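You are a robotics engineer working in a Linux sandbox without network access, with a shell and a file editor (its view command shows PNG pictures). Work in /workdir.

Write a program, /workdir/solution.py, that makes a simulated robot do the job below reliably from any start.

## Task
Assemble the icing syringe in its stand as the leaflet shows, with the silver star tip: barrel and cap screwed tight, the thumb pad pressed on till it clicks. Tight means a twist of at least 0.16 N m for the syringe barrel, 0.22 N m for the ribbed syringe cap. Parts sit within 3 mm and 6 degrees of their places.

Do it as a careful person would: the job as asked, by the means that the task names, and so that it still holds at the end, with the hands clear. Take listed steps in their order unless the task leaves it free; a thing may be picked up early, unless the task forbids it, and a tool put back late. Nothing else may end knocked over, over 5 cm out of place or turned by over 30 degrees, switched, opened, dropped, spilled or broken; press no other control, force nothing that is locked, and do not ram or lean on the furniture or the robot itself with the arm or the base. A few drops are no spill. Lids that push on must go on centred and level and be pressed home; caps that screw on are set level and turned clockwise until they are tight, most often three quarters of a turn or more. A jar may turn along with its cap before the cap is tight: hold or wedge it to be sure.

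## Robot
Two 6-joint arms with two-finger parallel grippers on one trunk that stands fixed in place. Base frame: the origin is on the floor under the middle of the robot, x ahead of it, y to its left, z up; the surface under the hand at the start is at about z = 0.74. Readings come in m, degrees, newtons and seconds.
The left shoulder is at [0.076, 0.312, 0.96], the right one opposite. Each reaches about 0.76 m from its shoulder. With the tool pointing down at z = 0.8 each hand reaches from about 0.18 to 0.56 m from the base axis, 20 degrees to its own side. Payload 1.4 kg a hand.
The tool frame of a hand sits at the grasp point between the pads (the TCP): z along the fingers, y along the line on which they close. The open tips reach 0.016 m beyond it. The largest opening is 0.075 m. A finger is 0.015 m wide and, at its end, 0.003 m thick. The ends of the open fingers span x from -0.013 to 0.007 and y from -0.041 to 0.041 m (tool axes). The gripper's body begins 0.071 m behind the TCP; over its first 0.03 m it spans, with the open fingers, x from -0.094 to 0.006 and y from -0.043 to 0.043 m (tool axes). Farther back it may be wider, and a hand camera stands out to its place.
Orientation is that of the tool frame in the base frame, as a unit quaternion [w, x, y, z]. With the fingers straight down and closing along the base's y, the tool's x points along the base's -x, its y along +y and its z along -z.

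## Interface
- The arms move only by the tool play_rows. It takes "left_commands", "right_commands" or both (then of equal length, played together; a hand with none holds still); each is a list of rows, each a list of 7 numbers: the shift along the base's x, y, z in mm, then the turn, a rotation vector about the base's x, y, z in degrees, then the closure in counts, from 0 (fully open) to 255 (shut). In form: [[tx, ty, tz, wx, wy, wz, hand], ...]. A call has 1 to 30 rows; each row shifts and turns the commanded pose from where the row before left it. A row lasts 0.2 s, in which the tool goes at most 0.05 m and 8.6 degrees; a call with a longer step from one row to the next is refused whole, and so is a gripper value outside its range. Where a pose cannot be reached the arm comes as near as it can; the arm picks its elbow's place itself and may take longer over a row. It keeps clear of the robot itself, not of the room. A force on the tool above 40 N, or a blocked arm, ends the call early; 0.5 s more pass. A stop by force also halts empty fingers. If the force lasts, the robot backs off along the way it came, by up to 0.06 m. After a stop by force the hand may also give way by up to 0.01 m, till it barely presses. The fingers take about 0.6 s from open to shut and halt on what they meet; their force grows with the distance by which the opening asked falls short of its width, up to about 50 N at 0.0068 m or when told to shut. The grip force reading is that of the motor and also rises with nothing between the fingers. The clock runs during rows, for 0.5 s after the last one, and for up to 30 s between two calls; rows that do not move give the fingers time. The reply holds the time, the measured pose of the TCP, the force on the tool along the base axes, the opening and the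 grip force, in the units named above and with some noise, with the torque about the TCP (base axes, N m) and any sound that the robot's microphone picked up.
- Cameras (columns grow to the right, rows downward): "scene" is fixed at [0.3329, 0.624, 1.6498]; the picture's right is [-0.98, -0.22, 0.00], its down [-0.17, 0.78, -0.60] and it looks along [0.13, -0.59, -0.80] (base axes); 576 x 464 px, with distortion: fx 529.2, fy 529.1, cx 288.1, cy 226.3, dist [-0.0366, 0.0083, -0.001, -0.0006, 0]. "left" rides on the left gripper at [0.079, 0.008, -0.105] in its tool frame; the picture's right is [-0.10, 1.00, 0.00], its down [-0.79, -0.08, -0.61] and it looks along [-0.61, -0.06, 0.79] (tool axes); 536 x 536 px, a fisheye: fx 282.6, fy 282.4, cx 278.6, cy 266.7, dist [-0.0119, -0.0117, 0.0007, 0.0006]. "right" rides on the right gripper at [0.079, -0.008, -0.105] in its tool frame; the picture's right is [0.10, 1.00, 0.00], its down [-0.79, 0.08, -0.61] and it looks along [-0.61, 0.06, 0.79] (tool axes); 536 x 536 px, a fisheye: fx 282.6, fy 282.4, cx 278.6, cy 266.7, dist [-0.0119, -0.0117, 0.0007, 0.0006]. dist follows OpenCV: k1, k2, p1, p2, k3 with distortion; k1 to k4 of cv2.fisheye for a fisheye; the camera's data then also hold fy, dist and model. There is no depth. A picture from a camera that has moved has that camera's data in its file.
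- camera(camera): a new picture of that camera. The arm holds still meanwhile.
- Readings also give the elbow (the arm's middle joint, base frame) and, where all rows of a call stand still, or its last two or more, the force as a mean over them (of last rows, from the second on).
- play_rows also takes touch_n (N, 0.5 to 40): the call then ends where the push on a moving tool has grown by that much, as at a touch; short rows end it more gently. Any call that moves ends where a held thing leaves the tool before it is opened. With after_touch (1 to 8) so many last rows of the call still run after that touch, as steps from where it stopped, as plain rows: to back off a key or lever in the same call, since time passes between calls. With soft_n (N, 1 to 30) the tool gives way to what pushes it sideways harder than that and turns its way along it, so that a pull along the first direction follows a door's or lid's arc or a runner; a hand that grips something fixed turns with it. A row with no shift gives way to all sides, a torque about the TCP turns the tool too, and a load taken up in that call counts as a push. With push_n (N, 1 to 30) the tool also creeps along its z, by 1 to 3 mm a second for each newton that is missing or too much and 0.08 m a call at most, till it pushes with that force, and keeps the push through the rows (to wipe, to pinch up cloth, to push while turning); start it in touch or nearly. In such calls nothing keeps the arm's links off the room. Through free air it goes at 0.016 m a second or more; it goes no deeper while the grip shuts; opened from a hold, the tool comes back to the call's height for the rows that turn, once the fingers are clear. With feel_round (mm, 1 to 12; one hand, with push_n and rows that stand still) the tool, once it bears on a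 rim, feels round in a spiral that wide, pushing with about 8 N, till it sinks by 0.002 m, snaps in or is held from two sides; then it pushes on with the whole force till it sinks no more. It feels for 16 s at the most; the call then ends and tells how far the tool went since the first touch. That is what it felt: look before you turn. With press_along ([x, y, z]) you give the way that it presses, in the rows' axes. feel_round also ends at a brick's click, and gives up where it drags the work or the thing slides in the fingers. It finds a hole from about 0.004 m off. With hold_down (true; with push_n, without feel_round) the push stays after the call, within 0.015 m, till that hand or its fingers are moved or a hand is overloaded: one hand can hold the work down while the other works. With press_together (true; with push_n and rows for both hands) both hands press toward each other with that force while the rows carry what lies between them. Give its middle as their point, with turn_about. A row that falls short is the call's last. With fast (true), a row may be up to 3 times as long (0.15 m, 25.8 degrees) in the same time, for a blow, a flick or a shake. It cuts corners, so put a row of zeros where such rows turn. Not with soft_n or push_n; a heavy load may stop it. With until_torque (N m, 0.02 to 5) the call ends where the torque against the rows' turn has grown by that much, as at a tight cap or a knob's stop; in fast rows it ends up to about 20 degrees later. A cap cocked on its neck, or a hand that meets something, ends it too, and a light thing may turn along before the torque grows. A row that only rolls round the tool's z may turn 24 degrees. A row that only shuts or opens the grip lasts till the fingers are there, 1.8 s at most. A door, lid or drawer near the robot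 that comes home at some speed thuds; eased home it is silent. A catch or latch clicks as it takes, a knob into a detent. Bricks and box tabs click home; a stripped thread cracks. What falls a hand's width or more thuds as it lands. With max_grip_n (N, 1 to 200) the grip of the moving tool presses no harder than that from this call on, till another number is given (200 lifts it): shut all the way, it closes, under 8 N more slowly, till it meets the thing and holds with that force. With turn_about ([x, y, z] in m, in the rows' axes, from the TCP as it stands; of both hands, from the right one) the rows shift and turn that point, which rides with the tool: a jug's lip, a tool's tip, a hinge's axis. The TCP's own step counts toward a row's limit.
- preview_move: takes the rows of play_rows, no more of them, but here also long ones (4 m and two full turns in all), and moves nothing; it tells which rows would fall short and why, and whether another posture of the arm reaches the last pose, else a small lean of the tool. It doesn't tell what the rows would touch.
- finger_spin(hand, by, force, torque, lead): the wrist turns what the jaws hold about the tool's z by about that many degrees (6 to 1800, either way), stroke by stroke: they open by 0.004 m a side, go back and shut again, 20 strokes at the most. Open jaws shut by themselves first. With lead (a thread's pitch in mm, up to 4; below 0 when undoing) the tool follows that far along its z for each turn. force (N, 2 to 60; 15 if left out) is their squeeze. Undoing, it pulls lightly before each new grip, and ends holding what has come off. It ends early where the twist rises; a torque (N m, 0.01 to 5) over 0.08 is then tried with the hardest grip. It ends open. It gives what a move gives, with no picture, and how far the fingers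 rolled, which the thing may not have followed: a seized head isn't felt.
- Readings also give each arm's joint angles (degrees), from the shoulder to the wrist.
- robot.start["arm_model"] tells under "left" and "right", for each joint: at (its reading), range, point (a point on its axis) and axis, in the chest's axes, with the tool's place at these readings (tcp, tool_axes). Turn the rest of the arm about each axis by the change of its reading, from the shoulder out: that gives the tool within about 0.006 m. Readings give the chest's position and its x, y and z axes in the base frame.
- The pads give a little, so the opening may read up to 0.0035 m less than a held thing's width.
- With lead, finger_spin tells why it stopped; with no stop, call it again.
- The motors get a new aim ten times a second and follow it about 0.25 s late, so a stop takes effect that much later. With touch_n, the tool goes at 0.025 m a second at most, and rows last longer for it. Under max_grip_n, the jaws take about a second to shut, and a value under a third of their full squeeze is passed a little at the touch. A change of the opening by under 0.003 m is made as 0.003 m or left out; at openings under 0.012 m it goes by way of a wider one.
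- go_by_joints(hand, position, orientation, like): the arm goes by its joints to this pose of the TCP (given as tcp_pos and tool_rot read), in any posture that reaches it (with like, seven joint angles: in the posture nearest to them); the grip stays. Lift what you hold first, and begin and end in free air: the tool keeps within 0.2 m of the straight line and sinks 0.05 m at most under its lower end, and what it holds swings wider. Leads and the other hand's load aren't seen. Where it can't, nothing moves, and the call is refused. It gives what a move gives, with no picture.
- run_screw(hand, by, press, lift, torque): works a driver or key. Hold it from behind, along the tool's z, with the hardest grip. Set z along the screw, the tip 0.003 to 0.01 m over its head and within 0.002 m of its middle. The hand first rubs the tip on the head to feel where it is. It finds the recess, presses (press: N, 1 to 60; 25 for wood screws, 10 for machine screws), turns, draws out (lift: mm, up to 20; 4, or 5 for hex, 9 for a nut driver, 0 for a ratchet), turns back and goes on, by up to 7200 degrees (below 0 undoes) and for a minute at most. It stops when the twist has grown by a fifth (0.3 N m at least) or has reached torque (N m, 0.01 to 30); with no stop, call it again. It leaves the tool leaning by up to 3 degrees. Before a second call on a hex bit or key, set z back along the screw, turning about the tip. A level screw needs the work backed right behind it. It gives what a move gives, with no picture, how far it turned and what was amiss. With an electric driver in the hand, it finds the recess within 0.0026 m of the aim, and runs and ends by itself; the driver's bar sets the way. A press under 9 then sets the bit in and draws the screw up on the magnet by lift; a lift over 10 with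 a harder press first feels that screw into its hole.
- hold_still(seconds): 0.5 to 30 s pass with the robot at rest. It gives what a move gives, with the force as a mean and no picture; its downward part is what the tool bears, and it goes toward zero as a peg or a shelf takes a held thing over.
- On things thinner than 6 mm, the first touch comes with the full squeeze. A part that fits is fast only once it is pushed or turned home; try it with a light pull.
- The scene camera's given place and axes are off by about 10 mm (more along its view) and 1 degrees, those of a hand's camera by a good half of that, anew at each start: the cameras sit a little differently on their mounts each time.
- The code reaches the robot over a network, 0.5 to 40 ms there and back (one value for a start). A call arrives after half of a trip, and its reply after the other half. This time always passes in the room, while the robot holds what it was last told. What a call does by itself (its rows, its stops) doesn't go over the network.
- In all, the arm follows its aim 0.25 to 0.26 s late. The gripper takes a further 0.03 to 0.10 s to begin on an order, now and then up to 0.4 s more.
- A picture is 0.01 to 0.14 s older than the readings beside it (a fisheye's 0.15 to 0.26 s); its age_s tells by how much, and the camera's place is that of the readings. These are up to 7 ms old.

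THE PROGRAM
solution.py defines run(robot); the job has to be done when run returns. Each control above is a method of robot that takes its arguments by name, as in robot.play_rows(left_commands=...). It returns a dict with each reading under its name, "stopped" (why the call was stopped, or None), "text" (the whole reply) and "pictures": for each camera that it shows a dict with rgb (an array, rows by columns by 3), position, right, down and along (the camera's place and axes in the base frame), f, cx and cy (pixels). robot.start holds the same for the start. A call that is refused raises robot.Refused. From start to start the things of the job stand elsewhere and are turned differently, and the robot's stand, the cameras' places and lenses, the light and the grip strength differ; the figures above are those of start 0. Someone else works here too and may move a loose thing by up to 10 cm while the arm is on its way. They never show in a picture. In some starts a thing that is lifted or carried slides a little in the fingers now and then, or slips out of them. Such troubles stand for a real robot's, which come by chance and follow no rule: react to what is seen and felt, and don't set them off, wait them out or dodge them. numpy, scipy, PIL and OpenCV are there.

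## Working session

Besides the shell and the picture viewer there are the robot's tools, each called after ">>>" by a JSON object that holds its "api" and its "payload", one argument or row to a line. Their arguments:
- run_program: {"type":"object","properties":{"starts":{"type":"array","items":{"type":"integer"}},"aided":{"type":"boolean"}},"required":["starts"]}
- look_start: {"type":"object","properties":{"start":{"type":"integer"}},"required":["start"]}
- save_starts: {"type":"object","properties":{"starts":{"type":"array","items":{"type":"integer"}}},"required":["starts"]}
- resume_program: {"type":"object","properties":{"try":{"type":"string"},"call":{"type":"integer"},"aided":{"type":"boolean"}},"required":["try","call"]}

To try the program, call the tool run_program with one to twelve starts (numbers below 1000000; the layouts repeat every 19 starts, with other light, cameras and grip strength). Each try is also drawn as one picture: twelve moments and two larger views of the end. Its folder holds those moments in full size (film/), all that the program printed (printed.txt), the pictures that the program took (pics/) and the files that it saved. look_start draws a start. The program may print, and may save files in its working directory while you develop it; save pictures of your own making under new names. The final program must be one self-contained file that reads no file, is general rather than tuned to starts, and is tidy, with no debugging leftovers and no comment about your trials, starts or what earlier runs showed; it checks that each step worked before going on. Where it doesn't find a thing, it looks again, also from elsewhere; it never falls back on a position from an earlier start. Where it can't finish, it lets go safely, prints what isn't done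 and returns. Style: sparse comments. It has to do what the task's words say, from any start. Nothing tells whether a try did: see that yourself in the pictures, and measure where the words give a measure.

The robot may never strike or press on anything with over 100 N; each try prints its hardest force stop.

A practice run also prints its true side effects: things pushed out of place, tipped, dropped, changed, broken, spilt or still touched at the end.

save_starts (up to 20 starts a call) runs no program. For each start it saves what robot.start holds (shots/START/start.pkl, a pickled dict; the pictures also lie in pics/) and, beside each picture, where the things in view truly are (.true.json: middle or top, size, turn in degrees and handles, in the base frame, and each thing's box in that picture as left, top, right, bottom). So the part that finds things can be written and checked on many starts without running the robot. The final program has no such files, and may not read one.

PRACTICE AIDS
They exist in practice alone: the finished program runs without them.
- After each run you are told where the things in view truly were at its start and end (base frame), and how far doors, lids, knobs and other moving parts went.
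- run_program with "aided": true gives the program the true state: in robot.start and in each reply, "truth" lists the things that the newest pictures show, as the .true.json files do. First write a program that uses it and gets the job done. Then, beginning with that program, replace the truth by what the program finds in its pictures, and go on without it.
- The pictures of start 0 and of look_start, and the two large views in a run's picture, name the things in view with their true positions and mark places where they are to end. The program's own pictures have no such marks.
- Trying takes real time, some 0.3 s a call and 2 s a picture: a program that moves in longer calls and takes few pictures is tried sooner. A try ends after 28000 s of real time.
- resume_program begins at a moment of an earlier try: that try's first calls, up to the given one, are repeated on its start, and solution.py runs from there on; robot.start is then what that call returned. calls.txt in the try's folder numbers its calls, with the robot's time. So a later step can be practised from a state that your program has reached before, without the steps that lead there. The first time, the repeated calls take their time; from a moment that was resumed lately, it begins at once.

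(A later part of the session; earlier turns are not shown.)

>>> {"api": "run_program", "payload": {
  "starts": [200,201,202,203,204,205,206]
}}

```text
start 200: the program ran to its end; ended at 909 s after 514 calls; force stops 0; side effects: none; picture: runs/070_start200/film.png
truly, at the start (base frame, m): syringe stand middle [0.515, 0.023, 0.782], turned -157.0 degrees; six-sided syringe nose middle [0.48, 0.19, 0.76], turned 115.0 degrees; collared star tip middle [0.61, 0.205, 0.776], turned -13.0 degrees; chilled buttercream roll middle [0.553, 0.345, 0.781], turned 116.0 degrees; syringe plunger middle [0.536, -0.095, 0.792], turned 20.0 degrees; winged finger grip middle [0.572, -0.253, 0.754], turned -30.0 degrees; syringe barrel middle [0.612, 0.463, 0.762], turned -73.0 degrees; ribbed syringe cap middle [0.488, -0.391, 0.755], turned -35.0 degrees; thumb pad middle [0.63, -0.465, 0.753], turned 159.0 degrees; syringe parts board middle [0.572, -0.05, 0.763], turned -90.0 degrees; collared plain tip middle [0.572, 0.187, 0.781], turned -90.0 degrees
truly, at the end (base frame, m): syringe stand middle [0.319, -0.093, 0.772], turned 179.0 degrees; six-sided syringe nose middle [0.319, -0.093, 0.811], turned -61.0 degrees; collared star tip middle [0.319, -0.093, 0.808], turned -75.0 degrees; chilled buttercream roll middle [0.319, -0.092, 0.866], turned 70.0 degrees; syringe plunger middle [0.319, -0.093, 0.939], turned 36.0 degrees; winged finger grip middle [0.319, -0.093, 0.913], turned -61.0 degrees; syringe barrel middle [0.319, -0.093, 0.872], turned 154.0 degrees; ribbed syringe cap middle [0.319, -0.093, 0.926], turned 79.0 degrees; thumb pad middle [0.319, -0.093, 0.983], turned -48.0 degrees; collared plain tip middle [0.572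, 0.187, 0.78], turned -90.0 degrees

start 201: the program ran to its end; ended at 940 s after 543 calls; force stops 0; side effects: none; picture: runs/070_start201/film.png
truly, at the start (base frame, m): syringe stand middle [0.568, -0.007, 0.782], turned -178.0 degrees; six-sided syringe nose middle [0.485, 0.115, 0.765], turned 32.0 degrees; collared star tip middle [0.489, 0.185, 0.776], turned 22.0 degrees; chilled buttercream roll middle [0.543, 0.422, 0.771], turned 102.0 degrees; syringe plunger middle [0.582, -0.178, 0.792], turned 106.0 degrees; winged finger grip middle [0.437, -0.218, 0.751], turned -105.0 degrees; syringe barrel middle [0.581, 0.353, 0.772], turned -144.0 degrees; ribbed syringe cap middle [0.558, -0.315, 0.758], turned -45.0 degrees; thumb pad middle [0.52, -0.198, 0.76], turned -115.0 degrees; syringe parts board middle [0.522, 0.0, 0.763], turned -90.0 degrees; collared plain tip middle [0.522, 0.237, 0.781], turned -90.0 degrees
truly, at the end (base frame, m): syringe stand middle [0.278, -0.044, 0.772], turned -137.0 degrees; six-sided syringe nose middle [0.278, -0.044, 0.811], turned 162.0 degrees; collared star tip middle [0.278, -0.045, 0.808], turned 7.0 degrees; chilled buttercream roll middle [0.279, -0.045, 0.866], turned 40.0 degrees; syringe plunger middle [0.278, -0.044, 0.939], turned 147.0 degrees; winged finger grip middle [0.278, -0.044, 0.913], turned -76.0 degrees; syringe barrel middle [0.278, -0.044, 0.872], turned -37.0 degrees; ribbed syringe cap middle [0.278, -0.044, 0.926], turned -11.0 degrees; thumb pad middle [0.278, -0.044, 0.983], turned 2.0 degrees; collared plain tip middle [0.522, 0.237, 0.78], turned -90.0 degrees

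start 202: the program ran to its end; ended at 1029 s after 574 calls; force stops 0; side effects: none; picture: runs/070_start202/film.png
truly, at the start (base frame, m): syringe stand middle [0.504, -0.154, 0.782], turned 101.0 degrees; six-sided syringe nose middle [0.557, -0.043, 0.765], turned -77.0 degrees; collared star tip middle [0.619, 0.094, 0.749], turned 89.0 degrees; chilled buttercream roll middle [0.543, 0.235, 0.781], turned 118.0 degrees; syringe plunger middle [0.637, -0.417, 0.751], turned 97.0 degrees; winged finger grip middle [0.522, -0.303, 0.754], turned -30.0 degrees; syringe barrel middle [0.469, 0.21, 0.772], turned -97.0 degrees; ribbed syringe cap middle [0.522, -0.4, 0.758], turned -90.0 degrees; thumb pad middle [0.435, -0.405, 0.75], turned 54.0 degrees; syringe parts board middle [0.522, -0.1, 0.763], turned -90.0 degrees; collared plain tip middle [0.522, 0.137, 0.781], turned -90.0 degrees
truly, at the end (base frame, m): syringe stand middle [0.269, -0.048, 0.772], turned 136.0 degrees; six-sided syringe nose middle [0.269, -0.048, 0.811], turned -165.0 degrees; collared star tip middle [0.27, -0.048, 0.808], turned 52.0 degrees; chilled buttercream roll middle [0.269, -0.049, 0.866], turned 48.0 degrees; syringe plunger middle [0.269, -0.048, 0.939], turned -28.0 degrees; winged finger grip middle [0.269, -0.048, 0.913], turned 14.0 degrees; syringe barrel middle [0.269, -0.048, 0.872], turned -68.0 degrees; ribbed syringe cap middle [0.269, -0.048, 0.926], turned -42.0 degrees; thumb pad middle [0.269, -0.048, 0.983], turned 175.0 degrees; collared plain tip middle [0.522, 0.137, 0.781], turned -90.0 degrees

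start 203: the program ran to its end; ended at 969 s after 576 calls; force stops 0; side effects: none; picture: runs/070_start203/film.png
truly, at the start (base frame, m): syringe stand middle [0.502, 0.077, 0.782], turned 85.0 degrees; six-sided syringe nose middle [0.591, 0.27, 0.765], turned -168.0 degrees; collared star tip middle [0.619, 0.197, 0.749], turned -128.0 degrees; chilled buttercream roll middle [0.466, 0.479, 0.781], turned -60.0 degrees; syringe plunger middle [0.379, 0.275, 0.751], turned 79.0 degrees; winged finger grip middle [0.45, -0.058, 0.754], turned -86.0 degrees; syringe barrel middle [0.55, 0.456, 0.772], turned 139.0 degrees; ribbed syringe cap middle [0.534, -0.236, 0.758], turned -22.0 degrees; thumb pad middle [0.545, -0.314, 0.751], turned -28.0 degrees; collared plain tip middle [0.522, 0.337, 0.781], turned -90.0 degrees; syringe parts board middle [0.522, 0.1, 0.763], turned -90.0 degrees
truly, at the end (base frame, m): syringe stand middle [0.281, -0.039, 0.772], turned 38.0 degrees; six-sided syringe nose middle [0.281, -0.039, 0.811], turned 97.0 degrees; collared star tip middle [0.281, -0.039, 0.808], turned -101.0 degrees; chilled buttercream roll middle [0.282, -0.038, 0.866], turned -137.0 degrees; syringe plunger middle [0.281, -0.038, 0.939], turned -99.0 degrees; winged finger grip middle [0.281, -0.039, 0.913], turned 159.0 degrees; syringe barrel middle [0.281, -0.039, 0.872], turned 146.0 degrees; ribbed syringe cap middle [0.281, -0.039, 0.926], turned -169.0 degrees; thumb pad middle [0.281, -0.038, 0.983], turned 31.0 degrees; collared plain tip middle [0.522, 0.337, 0.781], turned -90.0 degrees

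start 204: the program ran to its end; ended at 898 s after 529 calls; force stops 0; side effects: none; picture: runs/070_start204/film.png
truly, at the start (base frame, m): syringe stand middle [0.533, 0.01, 0.782], turned -1.0 degrees; six-sided syringe nose middle [0.438, 0.228, 0.761], turned 60.0 degrees; collared star tip middle [0.482, 0.143, 0.776], turned -132.0 degrees; chilled buttercream roll middle [0.63, 0.347, 0.756], turned 91.0 degrees; syringe plunger middle [0.499, -0.12, 0.792], turned 22.0 degrees; winged finger grip middle [0.522, -0.203, 0.754], turned -30.0 degrees; syringe barrel middle [0.487, 0.379, 0.772], turned -46.0 degrees; ribbed syringe cap middle [0.514, -0.322, 0.758], turned 139.0 degrees; thumb pad middle [0.563, -0.396, 0.76], turned 170.0 degrees; collared plain tip middle [0.522, 0.237, 0.781], turned -90.0 degrees
truly, at the end (base frame, m): syringe stand middle [0.291, -0.038, 0.772], turned -45.0 degrees; six-sided syringe nose middle [0.291, -0.038, 0.811], turned 74.0 degrees; collared star tip middle [0.291, -0.038, 0.808], turned 141.0 degrees; chilled buttercream roll middle [0.291, -0.039, 0.866], turned -114.0 degrees; syringe plunger middle [0.292, -0.038, 0.939], turned 50.0 degrees; winged finger grip middle [0.291, -0.038, 0.913], turned 14.0 degrees; syringe barrel middle [0.291, -0.038, 0.872], turned -175.0 degrees; ribbed syringe cap middle [0.291, -0.038, 0.926], turned -169.0 degrees; thumb pad middle [0.292, -0.038, 0.983], turned -71.0 degrees; collared plain tip middle [0.522, 0.237, 0.78], turned -90.0 degrees

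start 205: the program ran to its end; ended at 868 s after 492 calls; force stops 0; side effects: none; picture: runs/070_start205/film.png
truly, at the start (base frame, m): syringe stand middle [0.522, 0.05, 0.782], turned -90.0 degrees; six-sided syringe nose middle [0.442, 0.283, 0.762], turned 87.0 degrees; collared star tip middle [0.406, 0.335, 0.749], turned 82.0 degrees; chilled buttercream roll middle [0.507, 0.498, 0.756], turned 179.0 degrees; syringe plunger middle [0.582, -0.053, 0.792], turned -46.0 degrees; winged finger grip middle [0.463, -0.224, 0.754], turned -30.0 degrees; syringe barrel middle [0.588, 0.361, 0.772], turned -133.0 degrees; ribbed syringe cap middle [0.581, -0.257, 0.758], turned -142.0 degrees; thumb pad middle [0.584, -0.361, 0.751], turned 75.0 degrees; collared plain tip middle [0.522, 0.287, 0.781], turned -90.0 degrees; syringe parts board middle [0.522, 0.05, 0.763], turned -90.0 degrees
truly, at the end (base frame, m): syringe stand middle [0.272, -0.039, 0.772], turned -121.0 degrees; six-sided syringe nose middle [0.272, -0.039, 0.811], turned -2.0 degrees; collared star tip middle [0.272, -0.039, 0.808], turned 85.0 degrees; chilled buttercream roll middle [0.272, -0.04, 0.866], turned -117.0 degrees; syringe plunger middle [0.272, -0.039, 0.939], turned -31.0 degrees; winged finger grip middle [0.272, -0.04, 0.913], turned 177.0 degrees; syringe barrel middle [0.272, -0.039, 0.872], turned 140.0 degrees; ribbed syringe cap middle [0.272, -0.039, 0.926], turned -120.0 degrees; thumb pad middle [0.272, -0.039, 0.983], turned -134.0 degrees; collared plain tip middle [0.522, 0.287, 0.78], turned -90.0 degrees

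start 206: the program ran to its end; ended at 924 s after 575 calls; force stops 0; side effects: none; picture: runs/070_start206/film.png
truly, at the start (base frame, m): syringe stand middle [0.608, -0.046, 0.78], turned -80.0 degrees; six-sided syringe nose middle [0.462, 0.115, 0.765], turned -138.0 degrees; collared star tip middle [0.599, 0.048, 0.766], turned -5.0 degrees; chilled buttercream roll middle [0.46, 0.241, 0.781], turned -129.0 degrees; syringe plunger middle [0.58, 0.144, 0.792], turned -56.0 degrees; winged finger grip middle [0.479, -0.241, 0.754], turned -144.0 degrees; syringe barrel middle [0.581, 0.325, 0.772], turned 5.0 degrees; ribbed syringe cap middle [0.556, -0.353, 0.758], turned -17.0 degrees; thumb pad middle [0.44, -0.339, 0.751], turned -118.0 degrees; collared plain tip middle [0.522, 0.187, 0.781], turned -90.0 degrees
truly, at the end (base frame, m): syringe stand middle [0.288, -0.039, 0.772], turned -30.0 degrees; six-sided syringe nose middle [0.288, -0.039, 0.811], turned 29.0 degrees; collared star tip middle [0.288, -0.039, 0.808], turned -53.0 degrees; chilled buttercream roll middle [0.289, -0.04, 0.866], turned -157.0 degrees; syringe plunger middle [0.287, -0.039, 0.939], turned -99.0 degrees; winged finger grip middle [0.288, -0.039, 0.913], turned 152.0 degrees; syringe barrel middle [0.288, -0.039, 0.872], turned 84.0 degrees; ribbed syringe cap middle [0.288, -0.039, 0.926], turned 11.0 degrees; thumb pad middle [0.287, -0.039, 0.983], turned -10.0 degrees; collared plain tip middle [0.522, 0.187, 0.78], turned -90.0 degrees
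```

View /workdir/runs/070_start202/film.png

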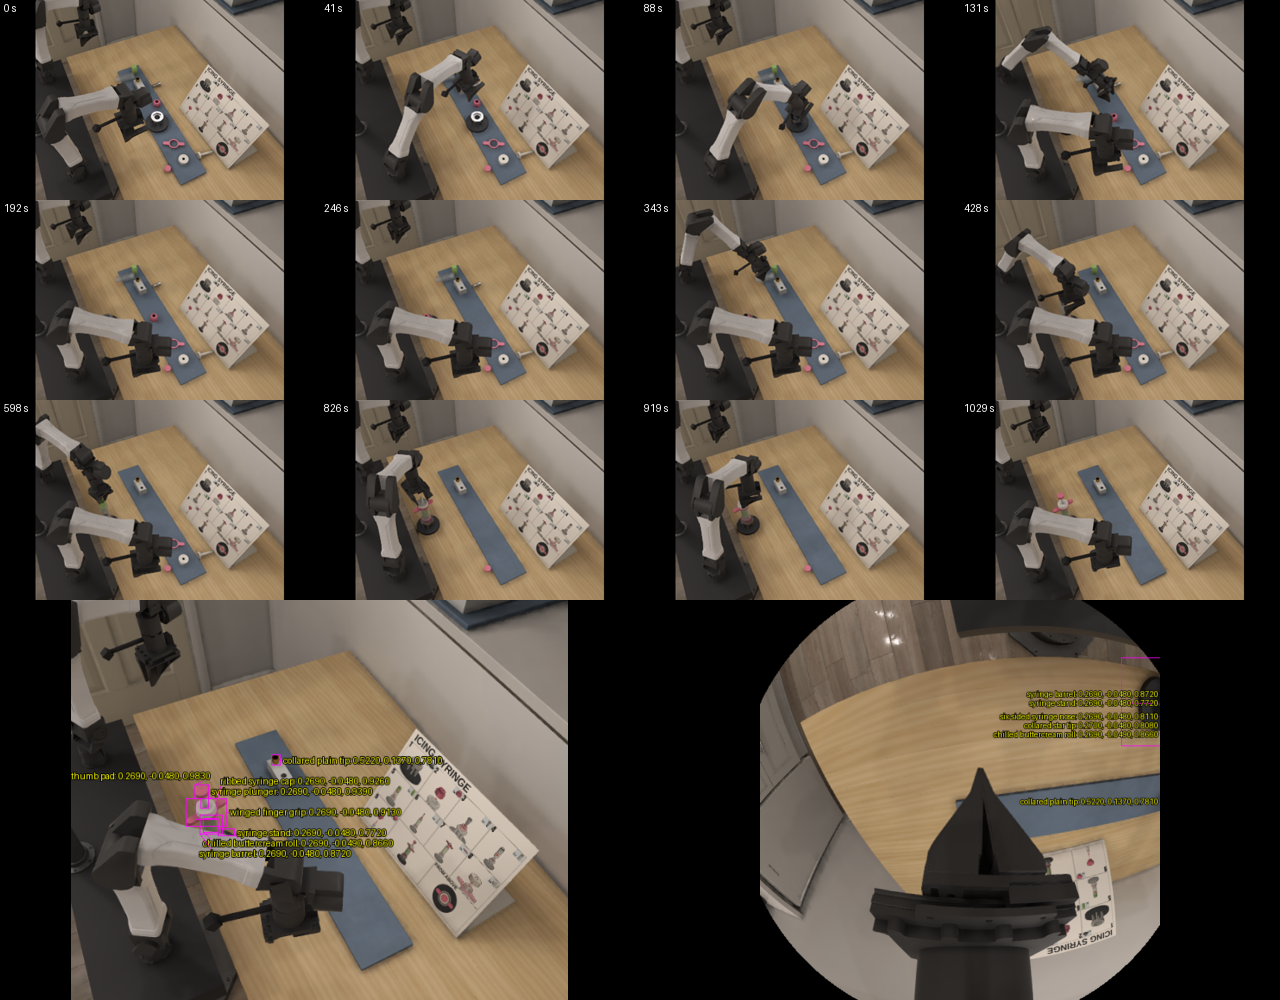

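```bash
cd /workdir; wc -c runs/070_*/printed.txt | head -8
```

```text
0 runs/070_start200/printed.txt
0 runs/070_start201/printed.txt
0 runs/070_start202/printed.txt
0 runs/070_start203/printed.txt
0 runs/070_start204/printed.txt
0 runs/070_start205/printed.txt
0 runs/070_start206/printed.txt
0 total
```

```bash
cd /workdir && cmp solution.py final.py && cmp solution.py final_v3.py && wc -l solution.py && grep -n "open(\|pickle\|truth\|imwrite" solution.py | head
```

```text
2158 solution.py
```

>>> {"api": "run_program", "payload": {
  "starts": [207,208,209,210,211,212,213]
}}

```text
start 207: the program ran to its end; ended at 860 s after 502 calls; force stops 0; side effects: none; picture: runs/071_start207/film.png
truly, at the start (base frame, m): syringe stand middle [0.559, 0.056, 0.78], turned -47.0 degrees; six-sided syringe nose middle [0.408, 0.12, 0.765], turned -11.0 degrees; collared star tip middle [0.392, 0.271, 0.766], turned -6.0 degrees; chilled buttercream roll middle [0.588, 0.312, 0.756], turned -90.0 degrees; syringe plunger middle [0.502, -0.193, 0.792], turned -31.0 degrees; winged finger grip middle [0.403, -0.227, 0.754], turned 103.0 degrees; syringe barrel middle [0.461, 0.378, 0.768], turned 129.0 degrees; ribbed syringe cap middle [0.539, -0.26, 0.758], turned 160.0 degrees; thumb pad middle [0.499, -0.42, 0.76], turned 73.0 degrees; collared plain tip middle [0.472, 0.187, 0.781], turned -90.0 degrees; syringe parts board middle [0.472, -0.05, 0.763], turned -90.0 degrees
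truly, at the end (base frame, m): syringe stand middle [0.274, -0.031, 0.772], turned -90.0 degrees; six-sided syringe nose middle [0.274, -0.031, 0.811], turned 89.0 degrees; collared star tip middle [0.274, -0.031, 0.808], turned -70.0 degrees; chilled buttercream roll middle [0.274, -0.03, 0.866], turned -62.0 degrees; syringe plunger middle [0.274, -0.03, 0.939], turned -5.0 degrees; winged finger grip middle [0.274, -0.031, 0.913], turned -112.0 degrees; syringe barrel middle [0.274, -0.031, 0.872], turned 21.0 degrees; ribbed syringe cap middle [0.274, -0.031, 0.926], turned -156.0 degrees; thumb pad middle [0.274, -0.03, 0.983], turned -167.0 degrees; collared plain tip middle [0.472, 0.187, 0.78], turned -90.0 degrees

start 208: the program ran to its end; ended at 900 s after 527 calls; force stops 0; side effects: none; picture: runs/071_start208/film.png
truly, at the start (base frame, m): syringe stand middle [0.522, -0.1, 0.782], turned -90.0 degrees; six-sided syringe nose middle [0.587, 0.155, 0.765], turned -6.0 degrees; collared star tip middle [0.44, 0.271, 0.766], turned 25.0 degrees; chilled buttercream roll middle [0.542, 0.275, 0.781], turned 146.0 degrees; syringe plunger middle [0.554, -0.208, 0.792], turned -110.0 degrees; winged finger grip middle [0.487, -0.259, 0.754], turned -81.0 degrees; syringe barrel middle [0.507, 0.199, 0.772], turned -169.0 degrees; ribbed syringe cap middle [0.486, -0.373, 0.758], turned -112.0 degrees; thumb pad middle [0.59, -0.478, 0.76], turned -127.0 degrees; syringe parts board middle [0.522, -0.1, 0.763], turned -90.0 degrees; collared plain tip middle [0.522, 0.137, 0.781], turned -90.0 degrees
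truly, at the end (base frame, m): syringe stand middle [0.269, -0.043, 0.772], turned -46.0 degrees; six-sided syringe nose middle [0.269, -0.043, 0.811], turned -47.0 degrees; collared star tip middle [0.269, -0.043, 0.808], turned -36.0 degrees; chilled buttercream roll middle [0.27, -0.043, 0.866], turned 84.0 degrees; syringe plunger middle [0.269, -0.042, 0.939], turned -77.0 degrees; winged finger grip middle [0.269, -0.043, 0.913], turned -46.0 degrees; syringe barrel middle [0.269, -0.043, 0.872], turned 110.0 degrees; ribbed syringe cap middle [0.269, -0.043, 0.926], turned 134.0 degrees; thumb pad middle [0.269, -0.042, 0.983], turned -8.0 degrees; collared plain tip middle [0.522, 0.137, 0.78], turned -90.0 degrees

start 209: the program ran to its end; ended at 915 s after 542 calls; force stops 0; side effects: none; picture: runs/071_start209/film.png
truly, at the start (base frame, m): syringe stand middle [0.522, 0.05, 0.782], turned -90.0 degrees; six-sided syringe nose middle [0.465, 0.177, 0.765], turned 93.0 degrees; collared star tip middle [0.477, 0.259, 0.776], turned -77.0 degrees; chilled buttercream roll middle [0.458, 0.329, 0.781], turned 102.0 degrees; syringe plunger middle [0.573, -0.052, 0.792], turned 80.0 degrees; winged finger grip middle [0.579, -0.148, 0.754], turned -88.0 degrees; syringe barrel middle [0.555, 0.341, 0.772], turned 132.0 degrees; ribbed syringe cap middle [0.494, -0.171, 0.758], turned -167.0 degrees; thumb pad middle [0.632, -0.308, 0.75], turned 34.0 degrees; collared plain tip middle [0.522, 0.287, 0.781], turned -90.0 degrees
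truly, at the end (base frame, m): syringe stand middle [0.272, -0.035, 0.772], turned -121.0 degrees; six-sided syringe nose middle [0.272, -0.035, 0.811], turned -122.0 degrees; collared star tip middle [0.271, -0.035, 0.808], turned -162.0 degrees; chilled buttercream roll middle [0.273, -0.034, 0.866], turned 58.0 degrees; syringe plunger middle [0.271, -0.034, 0.939], turned 96.0 degrees; winged finger grip middle [0.272, -0.034, 0.913], turned -60.0 degrees; syringe barrel middle [0.272, -0.035, 0.872], turned -159.0 degrees; ribbed syringe cap middle [0.272, -0.035, 0.926], turned -143.0 degrees; thumb pad middle [0.271, -0.034, 0.983], turned 161.0 degrees; collared plain tip middle [0.522, 0.287, 0.78], turned -90.0 degrees

start 210: the program ran to its end; ended at 964 s after 563 calls; force stops 0; side effects: none; picture: runs/071_start210/film.png
truly, at the start (base frame, m): syringe stand middle [0.507, 0.015, 0.782], turned -179.0 degrees; six-sided syringe nose middle [0.573, 0.199, 0.765], turned 12.0 degrees; collared star tip middle [0.477, 0.221, 0.776], turned 9.0 degrees; chilled buttercream roll middle [0.562, 0.369, 0.781], turned -111.0 degrees; syringe plunger middle [0.515, -0.355, 0.792], turned 176.0 degrees; winged finger grip middle [0.559, -0.204, 0.754], turned -79.0 degrees; syringe barrel middle [0.46, 0.32, 0.772], turned 109.0 degrees; ribbed syringe cap middle [0.522, -0.3, 0.758], turned -90.0 degrees; thumb pad middle [0.59, -0.324, 0.76], turned -45.0 degrees; collared plain tip middle [0.522, 0.237, 0.781], turned -90.0 degrees
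truly, at the end (base frame, m): syringe stand middle [0.279, -0.042, 0.772], turned 179.0 degrees; six-sided syringe nose middle [0.279, -0.042, 0.811], turned -2.0 degrees; collared star tip middle [0.279, -0.042, 0.808], turned -35.0 degrees; chilled buttercream roll middle [0.279, -0.042, 0.866], turned -170.0 degrees; syringe plunger middle [0.279, -0.041, 0.939], turned -137.0 degrees; winged finger grip middle [0.28, -0.042, 0.913], turned 119.0 degrees; syringe barrel middle [0.279, -0.042, 0.872], turned 171.0 degrees; ribbed syringe cap middle [0.279, -0.042, 0.926], turned -35.0 degrees; thumb pad middle [0.279, -0.041, 0.983], turned 60.0 degrees; collared plain tip middle [0.522, 0.237, 0.78], turned -90.0 degrees

start 211: the program ran to its end; ended at 972 s after 570 calls; force stops 0; side effects: none; picture: runs/071_start211/film.png
truly, at the start (base frame, m): syringe stand middle [0.522, -0.05, 0.782], turned -90.0 degrees; six-sided syringe nose middle [0.557, 0.078, 0.765], turned 31.0 degrees; collared star tip middle [0.485, 0.127, 0.776], turned -13.0 degrees; chilled buttercream roll middle [0.519, 0.369, 0.771], turned -7.0 degrees; syringe plunger middle [0.382, -0.202, 0.751], turned 107.0 degrees; winged finger grip middle [0.547, -0.251, 0.754], turned -30.0 degrees; syringe barrel middle [0.457, 0.281, 0.772], turned -90.0 degrees; ribbed syringe cap middle [0.59, -0.465, 0.754], turned -15.0 degrees; thumb pad middle [0.436, -0.313, 0.75], turned 123.0 degrees; syringe parts board middle [0.522, -0.05, 0.763], turned -90.0 degrees; collared plain tip middle [0.522, 0.187, 0.781], turned -90.0 degrees; syringe leaflet middle [0.763, -0.245, 0.873], turned -92.0 degrees
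truly, at the end (base frame, m): syringe stand middle [0.269, -0.045, 0.772], turned -46.0 degrees; six-sided syringe nose middle [0.269, -0.045, 0.811], turned 13.0 degrees; collared star tip middle [0.269, -0.046, 0.808], turned -71.0 degrees; chilled buttercream roll middle [0.269, -0.046, 0.866], turned -79.0 degrees; syringe plunger middle [0.268, -0.045, 0.939], turned 109.0 degrees; winged finger grip middle [0.269, -0.045, 0.913], turned -168.0 degrees; syringe barrel middle [0.269, -0.045, 0.872], turned -87.0 degrees; ribbed syringe cap middle [0.269, -0.045, 0.926], turned 171.0 degrees; thumb pad middle [0.268, -0.045, 0.983], turned -132.0 degrees; collared plain tip middle [0.522, 0.187, 0.78], turned -90.0 degrees

start 212: the program ran to its end; ended at 953 s after 574 calls; force stops 0; side effects: none; picture: runs/071_start212/film.png
truly, at the start (base frame, m): syringe stand middle [0.546, 0.006, 0.782], turned 11.0 degrees; six-sided syringe nose middle [0.568, 0.138, 0.765], turned 51.0 degrees; collared star tip middle [0.439, 0.16, 0.766], turned 114.0 degrees; chilled buttercream roll middle [0.458, 0.353, 0.781], turned -37.0 degrees; syringe plunger middle [0.637, -0.107, 0.766], turned 111.0 degrees; winged finger grip middle [0.461, -0.224, 0.754], turned -59.0 degrees; syringe barrel middle [0.545, 0.291, 0.772], turned 47.0 degrees; ribbed syringe cap middle [0.516, -0.333, 0.758], turned 118.0 degrees; thumb pad middle [0.59, -0.323, 0.76], turned 154.0 degrees; syringe parts board middle [0.522, 0.0, 0.763], turned -90.0 degrees; collared plain tip middle [0.522, 0.237, 0.781], turned -90.0 degrees
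truly, at the end (base frame, m): syringe stand middle [0.269, -0.03, 0.772], turned -31.0 degrees; six-sided syringe nose middle [0.269, -0.03, 0.811], turned 28.0 degrees; collared star tip middle [0.269, -0.03, 0.808], turned 39.0 degrees; chilled buttercream roll middle [0.27, -0.03, 0.866], turned -99.0 degrees; syringe plunger middle [0.269, -0.03, 0.939], turned -118.0 degrees; winged finger grip middle [0.269, -0.03, 0.913], turned -152.0 degrees; syringe barrel middle [0.269, -0.03, 0.872], turned 126.0 degrees; ribbed syringe cap middle [0.269, -0.03, 0.926], turned -22.0 degrees; thumb pad middle [0.269, -0.03, 0.983], turned -101.0 degrees; collared plain tip middle [0.522, 0.237, 0.78], turned -90.0 degrees

start 213: the program ran to its end; ended at 981 s after 571 calls; force stops 0; side effects: none; picture: runs/071_start213/film.png
truly, at the start (base frame, m): syringe stand middle [0.522, -0.1, 0.782], turned -90.0 degrees; six-sided syringe nose middle [0.465, 0.011, 0.765], turned -111.0 degrees; collared star tip middle [0.574, 0.129, 0.776], turned -22.0 degrees; chilled buttercream roll middle [0.481, 0.187, 0.781], turned -4.0 degrees; syringe plunger middle [0.553, -0.195, 0.792], turned 52.0 degrees; winged finger grip middle [0.522, -0.303, 0.754], turned -30.0 degrees; syringe barrel middle [0.687, 0.352, 0.762], turned -157.0 degrees; ribbed syringe cap middle [0.586, -0.471, 0.758], turned -93.0 degrees; thumb pad middle [0.435, -0.429, 0.75], turned 12.0 degrees; collared plain tip middle [0.522, 0.137, 0.781], turned -90.0 degrees
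truly, at the end (base frame, m): syringe stand middle [0.269, -0.043, 0.772], turned -30.0 degrees; six-sided syringe nose middle [0.269, -0.043, 0.811], turned 149.0 degrees; collared star tip middle [0.269, -0.042, 0.808], turned -67.0 degrees; chilled buttercream roll middle [0.27, -0.042, 0.866], turned -37.0 degrees; syringe plunger middle [0.269, -0.043, 0.939], turned 83.0 degrees; winged finger grip middle [0.269, -0.042, 0.913], turned 29.0 degrees; syringe barrel middle [0.269, -0.043, 0.872], turned 5.0 degrees; ribbed syringe cap middle [0.269, -0.043, 0.926], turned 80.0 degrees; thumb pad middle [0.269, -0.043, 0.983], turned 131.0 degrees; collared plain tip middle [0.522, 0.137, 0.78], turned -90.0 degrees
```

```bash
cd /workdir && for d in runs/071_start*; do echo "$d: $(wc -c < $d/printed.txt) bytes printed"; cat $d/printed.txt; done; ls runs/071_start213 runs/071_start213/film
```

```text
runs/071_start207: 0 bytes printed
runs/071_start208: 0 bytes printed
runs/071_start209: 0 bytes printed
runs/071_start210: 0 bytes printed
runs/071_start211: 0 bytes printed
runs/071_start212: 0 bytes printed
runs/071_start213: 0 bytes printed
runs/071_start213:
calls.txt
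film
film.png
pics
printed.txt
solution.py

runs/071_start213/film:
00_0s.png
01_43s.png
02_85s.png
03_106s.png
04_157s.png
05_224s.png
06_312s.png
07_439s.png
08_610s.png
09_717s.png
10_847s.png
11_981s.png
```

View /workdir/runs/071_start213/film.png

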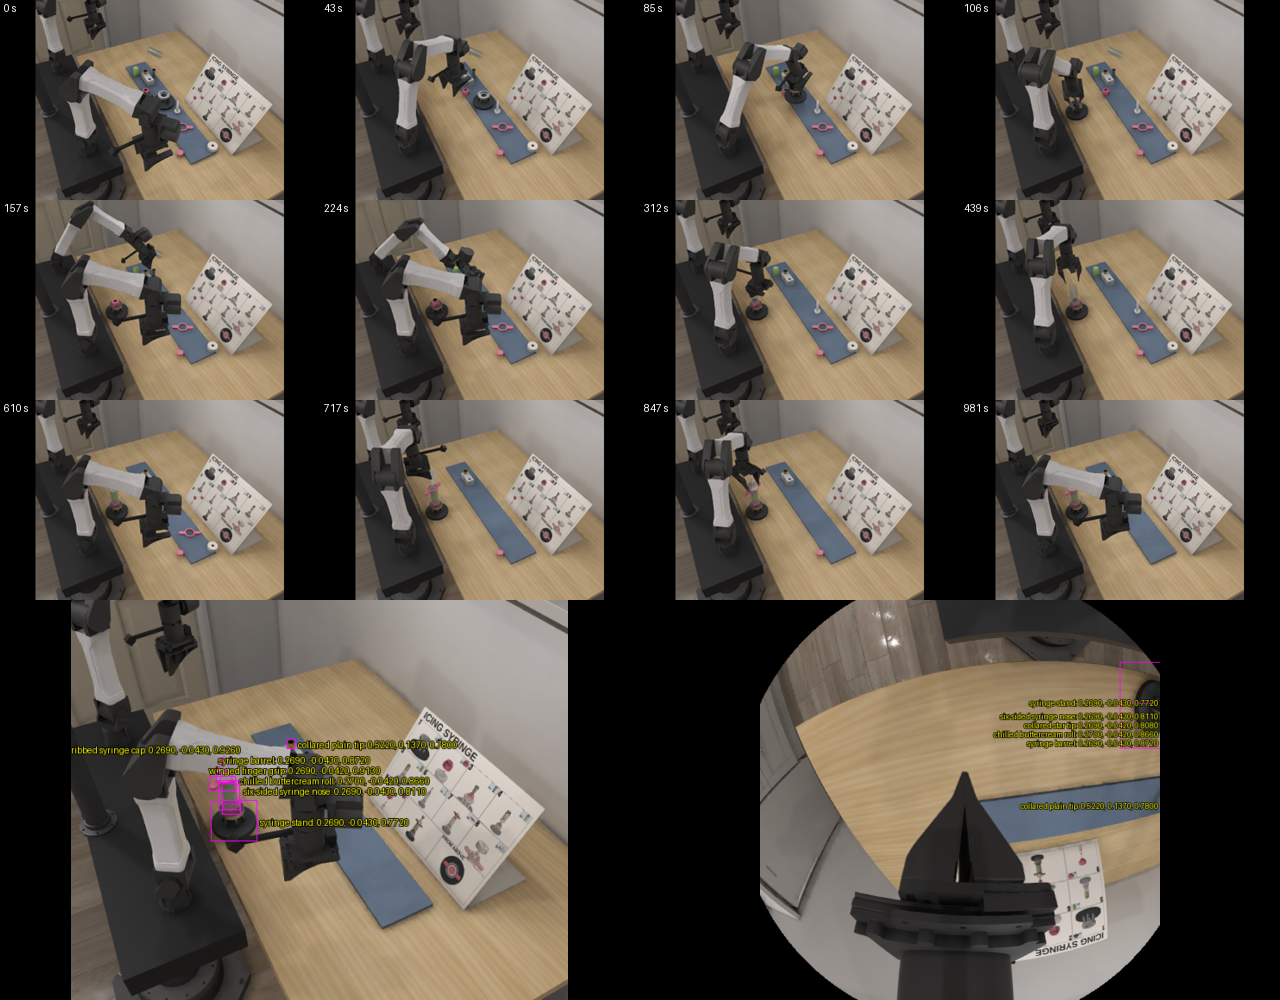

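>>> {"api": "run_program", "payload": {
  "starts": [214,215,216,217,218]
}}

```text
start 214: the program ran to its end; ended at 891 s after 547 calls; force stops 0; side effects: none; picture: runs/072_start214/film.png
truly, at the start (base frame, m): syringe stand middle [0.587, -0.005, 0.782], turned 83.0 degrees; six-sided syringe nose middle [0.522, 0.115, 0.765], turned -90.0 degrees; collared star tip middle [0.476, 0.062, 0.776], turned -38.0 degrees; chilled buttercream roll middle [0.589, 0.328, 0.781], turned 180.0 degrees; syringe plunger middle [0.552, -0.108, 0.792], turned -43.0 degrees; winged finger grip middle [0.459, -0.202, 0.754], turned 128.0 degrees; syringe barrel middle [0.503, 0.381, 0.772], turned -112.0 degrees; ribbed syringe cap middle [0.581, -0.349, 0.758], turned 88.0 degrees; thumb pad middle [0.522, -0.372, 0.76], turned -90.0 degrees; syringe parts board middle [0.522, 0.0, 0.763], turned -90.0 degrees; collared plain tip middle [0.522, 0.237, 0.781], turned -90.0 degrees
truly, at the end (base frame, m): syringe stand middle [0.28, -0.031, 0.772], turned 45.0 degrees; six-sided syringe nose middle [0.28, -0.031, 0.811], turned 44.0 degrees; collared star tip middle [0.28, -0.03, 0.808], turned -80.0 degrees; chilled buttercream roll middle [0.281, -0.03, 0.866], turned 119.0 degrees; syringe plunger middle [0.28, -0.03, 0.939], turned -13.0 degrees; winged finger grip middle [0.28, -0.031, 0.913], turned 163.0 degrees; syringe barrel middle [0.28, -0.031, 0.872], turned -143.0 degrees; ribbed syringe cap middle [0.28, -0.031, 0.926], turned 163.0 degrees; thumb pad middle [0.28, -0.03, 0.983], turned 31.0 degrees; collared plain tip middle [0.522, 0.237, 0.78], turned -90.0 degrees

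start 215: the program ran to its end; ended at 1045 s after 634 calls; force stops 0; side effects: none; picture: runs/072_start215/film.png
truly, at the start (base frame, m): syringe stand middle [0.524, -0.106, 0.782], turned 89.0 degrees; six-sided syringe nose middle [0.484, 0.183, 0.76], turned -179.0 degrees; collared star tip middle [0.511, 0.097, 0.776], turned 53.0 degrees; chilled buttercream roll middle [0.55, 0.274, 0.781], turned -130.0 degrees; syringe plunger middle [0.638, -0.204, 0.792], turned -35.0 degrees; winged finger grip middle [0.496, -0.291, 0.753], turned -79.0 degrees; syringe barrel middle [0.629, 0.321, 0.769], turned 142.0 degrees; ribbed syringe cap middle [0.572, -0.4, 0.758], turned -90.0 degrees; thumb pad middle [0.608, -0.541, 0.75], turned -35.0 degrees; syringe parts board middle [0.572, -0.1, 0.763], turned -90.0 degrees
truly, at the end (base frame, m): syringe stand middle [0.32, -0.081, 0.772], turned 104.0 degrees; six-sided syringe nose middle [0.32, -0.082, 0.811], turned -136.0 degrees; collared star tip middle [0.32, -0.082, 0.808], turned 5.0 degrees; chilled buttercream roll middle [0.32, -0.082, 0.866], turned 171.0 degrees; syringe plunger middle [0.32, -0.082, 0.939], turned -8.0 degrees; winged finger grip middle [0.32, -0.081, 0.913], turned -14.0 degrees; syringe barrel middle [0.32, -0.082, 0.872], turned 110.0 degrees; ribbed syringe cap middle [0.32, -0.082, 0.926], turned -34.0 degrees; thumb pad middle [0.32, -0.082, 0.983], turned 77.0 degrees

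start 216: the program ran to its end; ended at 1071 s after 626 calls; force stops 0; side effects: none; picture: runs/072_start216/film.png
truly, at the start (base frame, m): syringe stand middle [0.558, 0.001, 0.78], turned -100.0 degrees; six-sided syringe nose middle [0.383, 0.22, 0.76], turned -3.0 degrees; collared star tip middle [0.395, 0.327, 0.766], turned 176.0 degrees; chilled buttercream roll middle [0.589, 0.387, 0.756], turned 90.0 degrees; syringe plunger middle [0.6, -0.282, 0.773], turned -157.0 degrees; winged finger grip middle [0.491, -0.194, 0.754], turned -31.0 degrees; syringe barrel middle [0.467, 0.417, 0.769], turned 130.0 degrees; ribbed syringe cap middle [0.472, -0.3, 0.758], turned -90.0 degrees; thumb pad middle [0.478, -0.411, 0.751], turned 11.0 degrees; collared plain tip middle [0.472, 0.237, 0.781], turned -90.0 degrees; syringe parts board middle [0.472, 0.0, 0.763], turned -90.0 degrees
truly, at the end (base frame, m): syringe stand middle [0.281, -0.043, 0.772], turned -60.0 degrees; six-sided syringe nose middle [0.281, -0.043, 0.811], turned 59.0 degrees; collared star tip middle [0.281, -0.043, 0.808], turned 121.0 degrees; chilled buttercream roll middle [0.281, -0.042, 0.866], turned 129.0 degrees; syringe plunger middle [0.281, -0.043, 0.939], turned -133.0 degrees; winged finger grip middle [0.281, -0.042, 0.913], turned 0.0 degrees; syringe barrel middle [0.281, -0.043, 0.872], turned 98.0 degrees; ribbed syringe cap middle [0.281, -0.043, 0.926], turned -82.0 degrees; thumb pad middle [0.281, -0.043, 0.983], turned -138.0 degrees; collared plain tip middle [0.472, 0.237, 0.78], turned -90.0 degrees

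start 217: the program ran to its end; ended at 944 s after 569 calls; force stops 0; side effects: none; picture: runs/072_start217/film.png
truly, at the start (base frame, m): syringe stand middle [0.522, 0.0, 0.782], turned -90.0 degrees; six-sided syringe nose middle [0.577, 0.14, 0.765], turned -59.0 degrees; collared star tip middle [0.47, 0.109, 0.776], turned 100.0 degrees; chilled buttercream roll middle [0.549, 0.349, 0.781], turned 118.0 degrees; syringe plunger middle [0.564, -0.11, 0.792], turned -69.0 degrees; winged finger grip middle [0.473, -0.185, 0.754], turned -12.0 degrees; syringe barrel middle [0.47, 0.297, 0.772], turned -34.0 degrees; ribbed syringe cap middle [0.59, -0.375, 0.758], turned -113.0 degrees; thumb pad middle [0.477, -0.115, 0.76], turned -25.0 degrees; collared plain tip middle [0.522, 0.237, 0.781], turned -90.0 degrees; syringe parts board middle [0.522, 0.0, 0.763], turned -90.0 degrees
truly, at the end (base frame, m): syringe stand middle [0.283, -0.041, 0.772], turned -134.0 degrees; six-sided syringe nose middle [0.283, -0.041, 0.811], turned -136.0 degrees; collared star tip middle [0.283, -0.041, 0.808], turned 60.0 degrees; chilled buttercream roll middle [0.283, -0.041, 0.866], turned 43.0 degrees; syringe plunger middle [0.283, -0.041, 0.939], turned -38.0 degrees; winged finger grip middle [0.283, -0.041, 0.913], turned 104.0 degrees; syringe barrel middle [0.283, -0.041, 0.872], turned -82.0 degrees; ribbed syringe cap middle [0.283, -0.041, 0.926], turned -165.0 degrees; thumb pad middle [0.283, -0.041, 0.983], turned 67.0 degrees; collared plain tip middle [0.522, 0.237, 0.78], turned -90.0 degrees

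start 218: the program ran to its end; ended at 851 s after 522 calls; force stops 0; side effects: none; picture: runs/072_start218/film.png
truly, at the start (base frame, m): syringe stand middle [0.533, 0.055, 0.782], turned -15.0 degrees; six-sided syringe nose middle [0.386, 0.197, 0.761], turned 3.0 degrees; collared star tip middle [0.421, 0.306, 0.776], turned -140.0 degrees; chilled buttercream roll middle [0.552, 0.464, 0.771], turned 88.0 degrees; syringe plunger middle [0.472, -0.065, 0.792], turned -90.0 degrees; winged finger grip middle [0.415, -0.206, 0.754], turned -63.0 degrees; syringe barrel middle [0.553, 0.392, 0.77], turned -1.0 degrees; ribbed syringe cap middle [0.551, -0.293, 0.756], turned -79.0 degrees; thumb pad middle [0.411, -0.099, 0.76], turned -68.0 degrees; collared plain tip middle [0.472, 0.287, 0.781], turned -90.0 degrees
truly, at the end (base frame, m): syringe stand middle [0.273, -0.032, 0.772], turned -61.0 degrees; six-sided syringe nose middle [0.273, -0.032, 0.811], turned 59.0 degrees; collared star tip middle [0.273, -0.032, 0.808], turned 177.0 degrees; chilled buttercream roll middle [0.273, -0.033, 0.866], turned 3.0 degrees; syringe plunger middle [0.273, -0.033, 0.939], turned -71.0 degrees; winged finger grip middle [0.273, -0.032, 0.913], turned 121.0 degrees; syringe barrel middle [0.273, -0.032, 0.872], turned 179.0 degrees; ribbed syringe cap middle [0.273, -0.032, 0.926], turned -150.0 degrees; thumb pad middle [0.273, -0.033, 0.983], turned -9.0 degrees; collared plain tip middle [0.472, 0.287, 0.78], turned -90.0 degrees
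```

```bash
cd /workdir && for d in runs/070_start* runs/072_start*; do echo "$d: $(wc -c < $d/printed.txt) bytes printed"; cat $d/printed.txt; done; cmp solution.py runs/072_start218/solution.py && echo same_file; python -m py_compile solution.py && echo compiles; grep -n "^import\|^from" solution.py; grep -n -i "#.*\(start [0-9]\|run [0-9]\|trial\|debug\|todo\|layout\)" solution.py; grep -c "#" solution.py; grep -n "print(" solution.py; grep -n -i "TIGHT\|0\.16\|0\.22" solution.py | head -20
```

```text
runs/070_start200: 0 bytes printed
runs/070_start201: 0 bytes printed
runs/070_start202: 0 bytes printed
runs/070_start203: 0 bytes printed
runs/070_start204: 0 bytes printed
runs/070_start205: 0 bytes printed
runs/070_start206: 0 bytes printed
runs/072_start214: 0 bytes printed
runs/072_start215: 0 bytes printed
runs/072_start216: 0 bytes printed
runs/072_start217: 0 bytes printed
runs/072_start218: 0 bytes printed
same_file
compiles
6:from collections import namedtuple
7:from contextlib import suppress
9:import cv2
10:import numpy as np
11:from scipy import ndimage
12:from scipy.linalg import block_diag
13:from scipy.spatial import cKDTree
14:from scipy.spatial.transform import Rotation
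5
2157:        print('Not done: %s (%s).' % (', '.join(to_do), trouble))
110:    TCP = np.array([0.044, 0.0, 0.1663])
343:                             pink=ramp(u, 0.22, 0.38) * ramp(w, -0.25, -0.1),
345:                             white=ramp(u - w, 0.33, 0.22) * ramp(u - w, -0.14, -0.04) * ramp(abs(u), 0.2, 0.12)
751:    GRAIN = rad([0.08, 0.3, 0.22, 0.3, 0.3, 0.3])
752:    STICK = rad([0, 0.1, 0.05, 0.22, 0.2, 0.25])
1280:        clouds.append(grid([0.12, 0.16], np.arange(-0.45, 0.46, 0.025), np.arange(0.74, 0.92, 0.025)))
1793:         'roll': Seat(0.095, 0.186, 0.202, [0.137, 0.142, 0.147, 0.153, 0.16]),
1794:         'plunger': Seat(0.157, 0.187, 0.202, [0.161, 0.167, 0.173], 0.33),
1795:         'grip': Seat(0.1683, 0.188, 0.253, [0.171, 0.175, 0.179]),
1983:        """Turn clockwise as far as the wrist goes, following the thread down. Tells whether the part got tight."""
2013:        """Turn a part on, stroke by stroke, until the twist shows that it is tight."""
2014:        arm, seat, tight = self.fitter, SEATS[thing.name], False
2015:        while not tight:
2017:                raise Stuck('the %s does not get tight' % thing.name)
2029:            tight = self.stroke(arm, seat)
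2030:            self.leave(arm, thing, seat.seat if tight else seat.releases[0] - self.sunk(seat))
```

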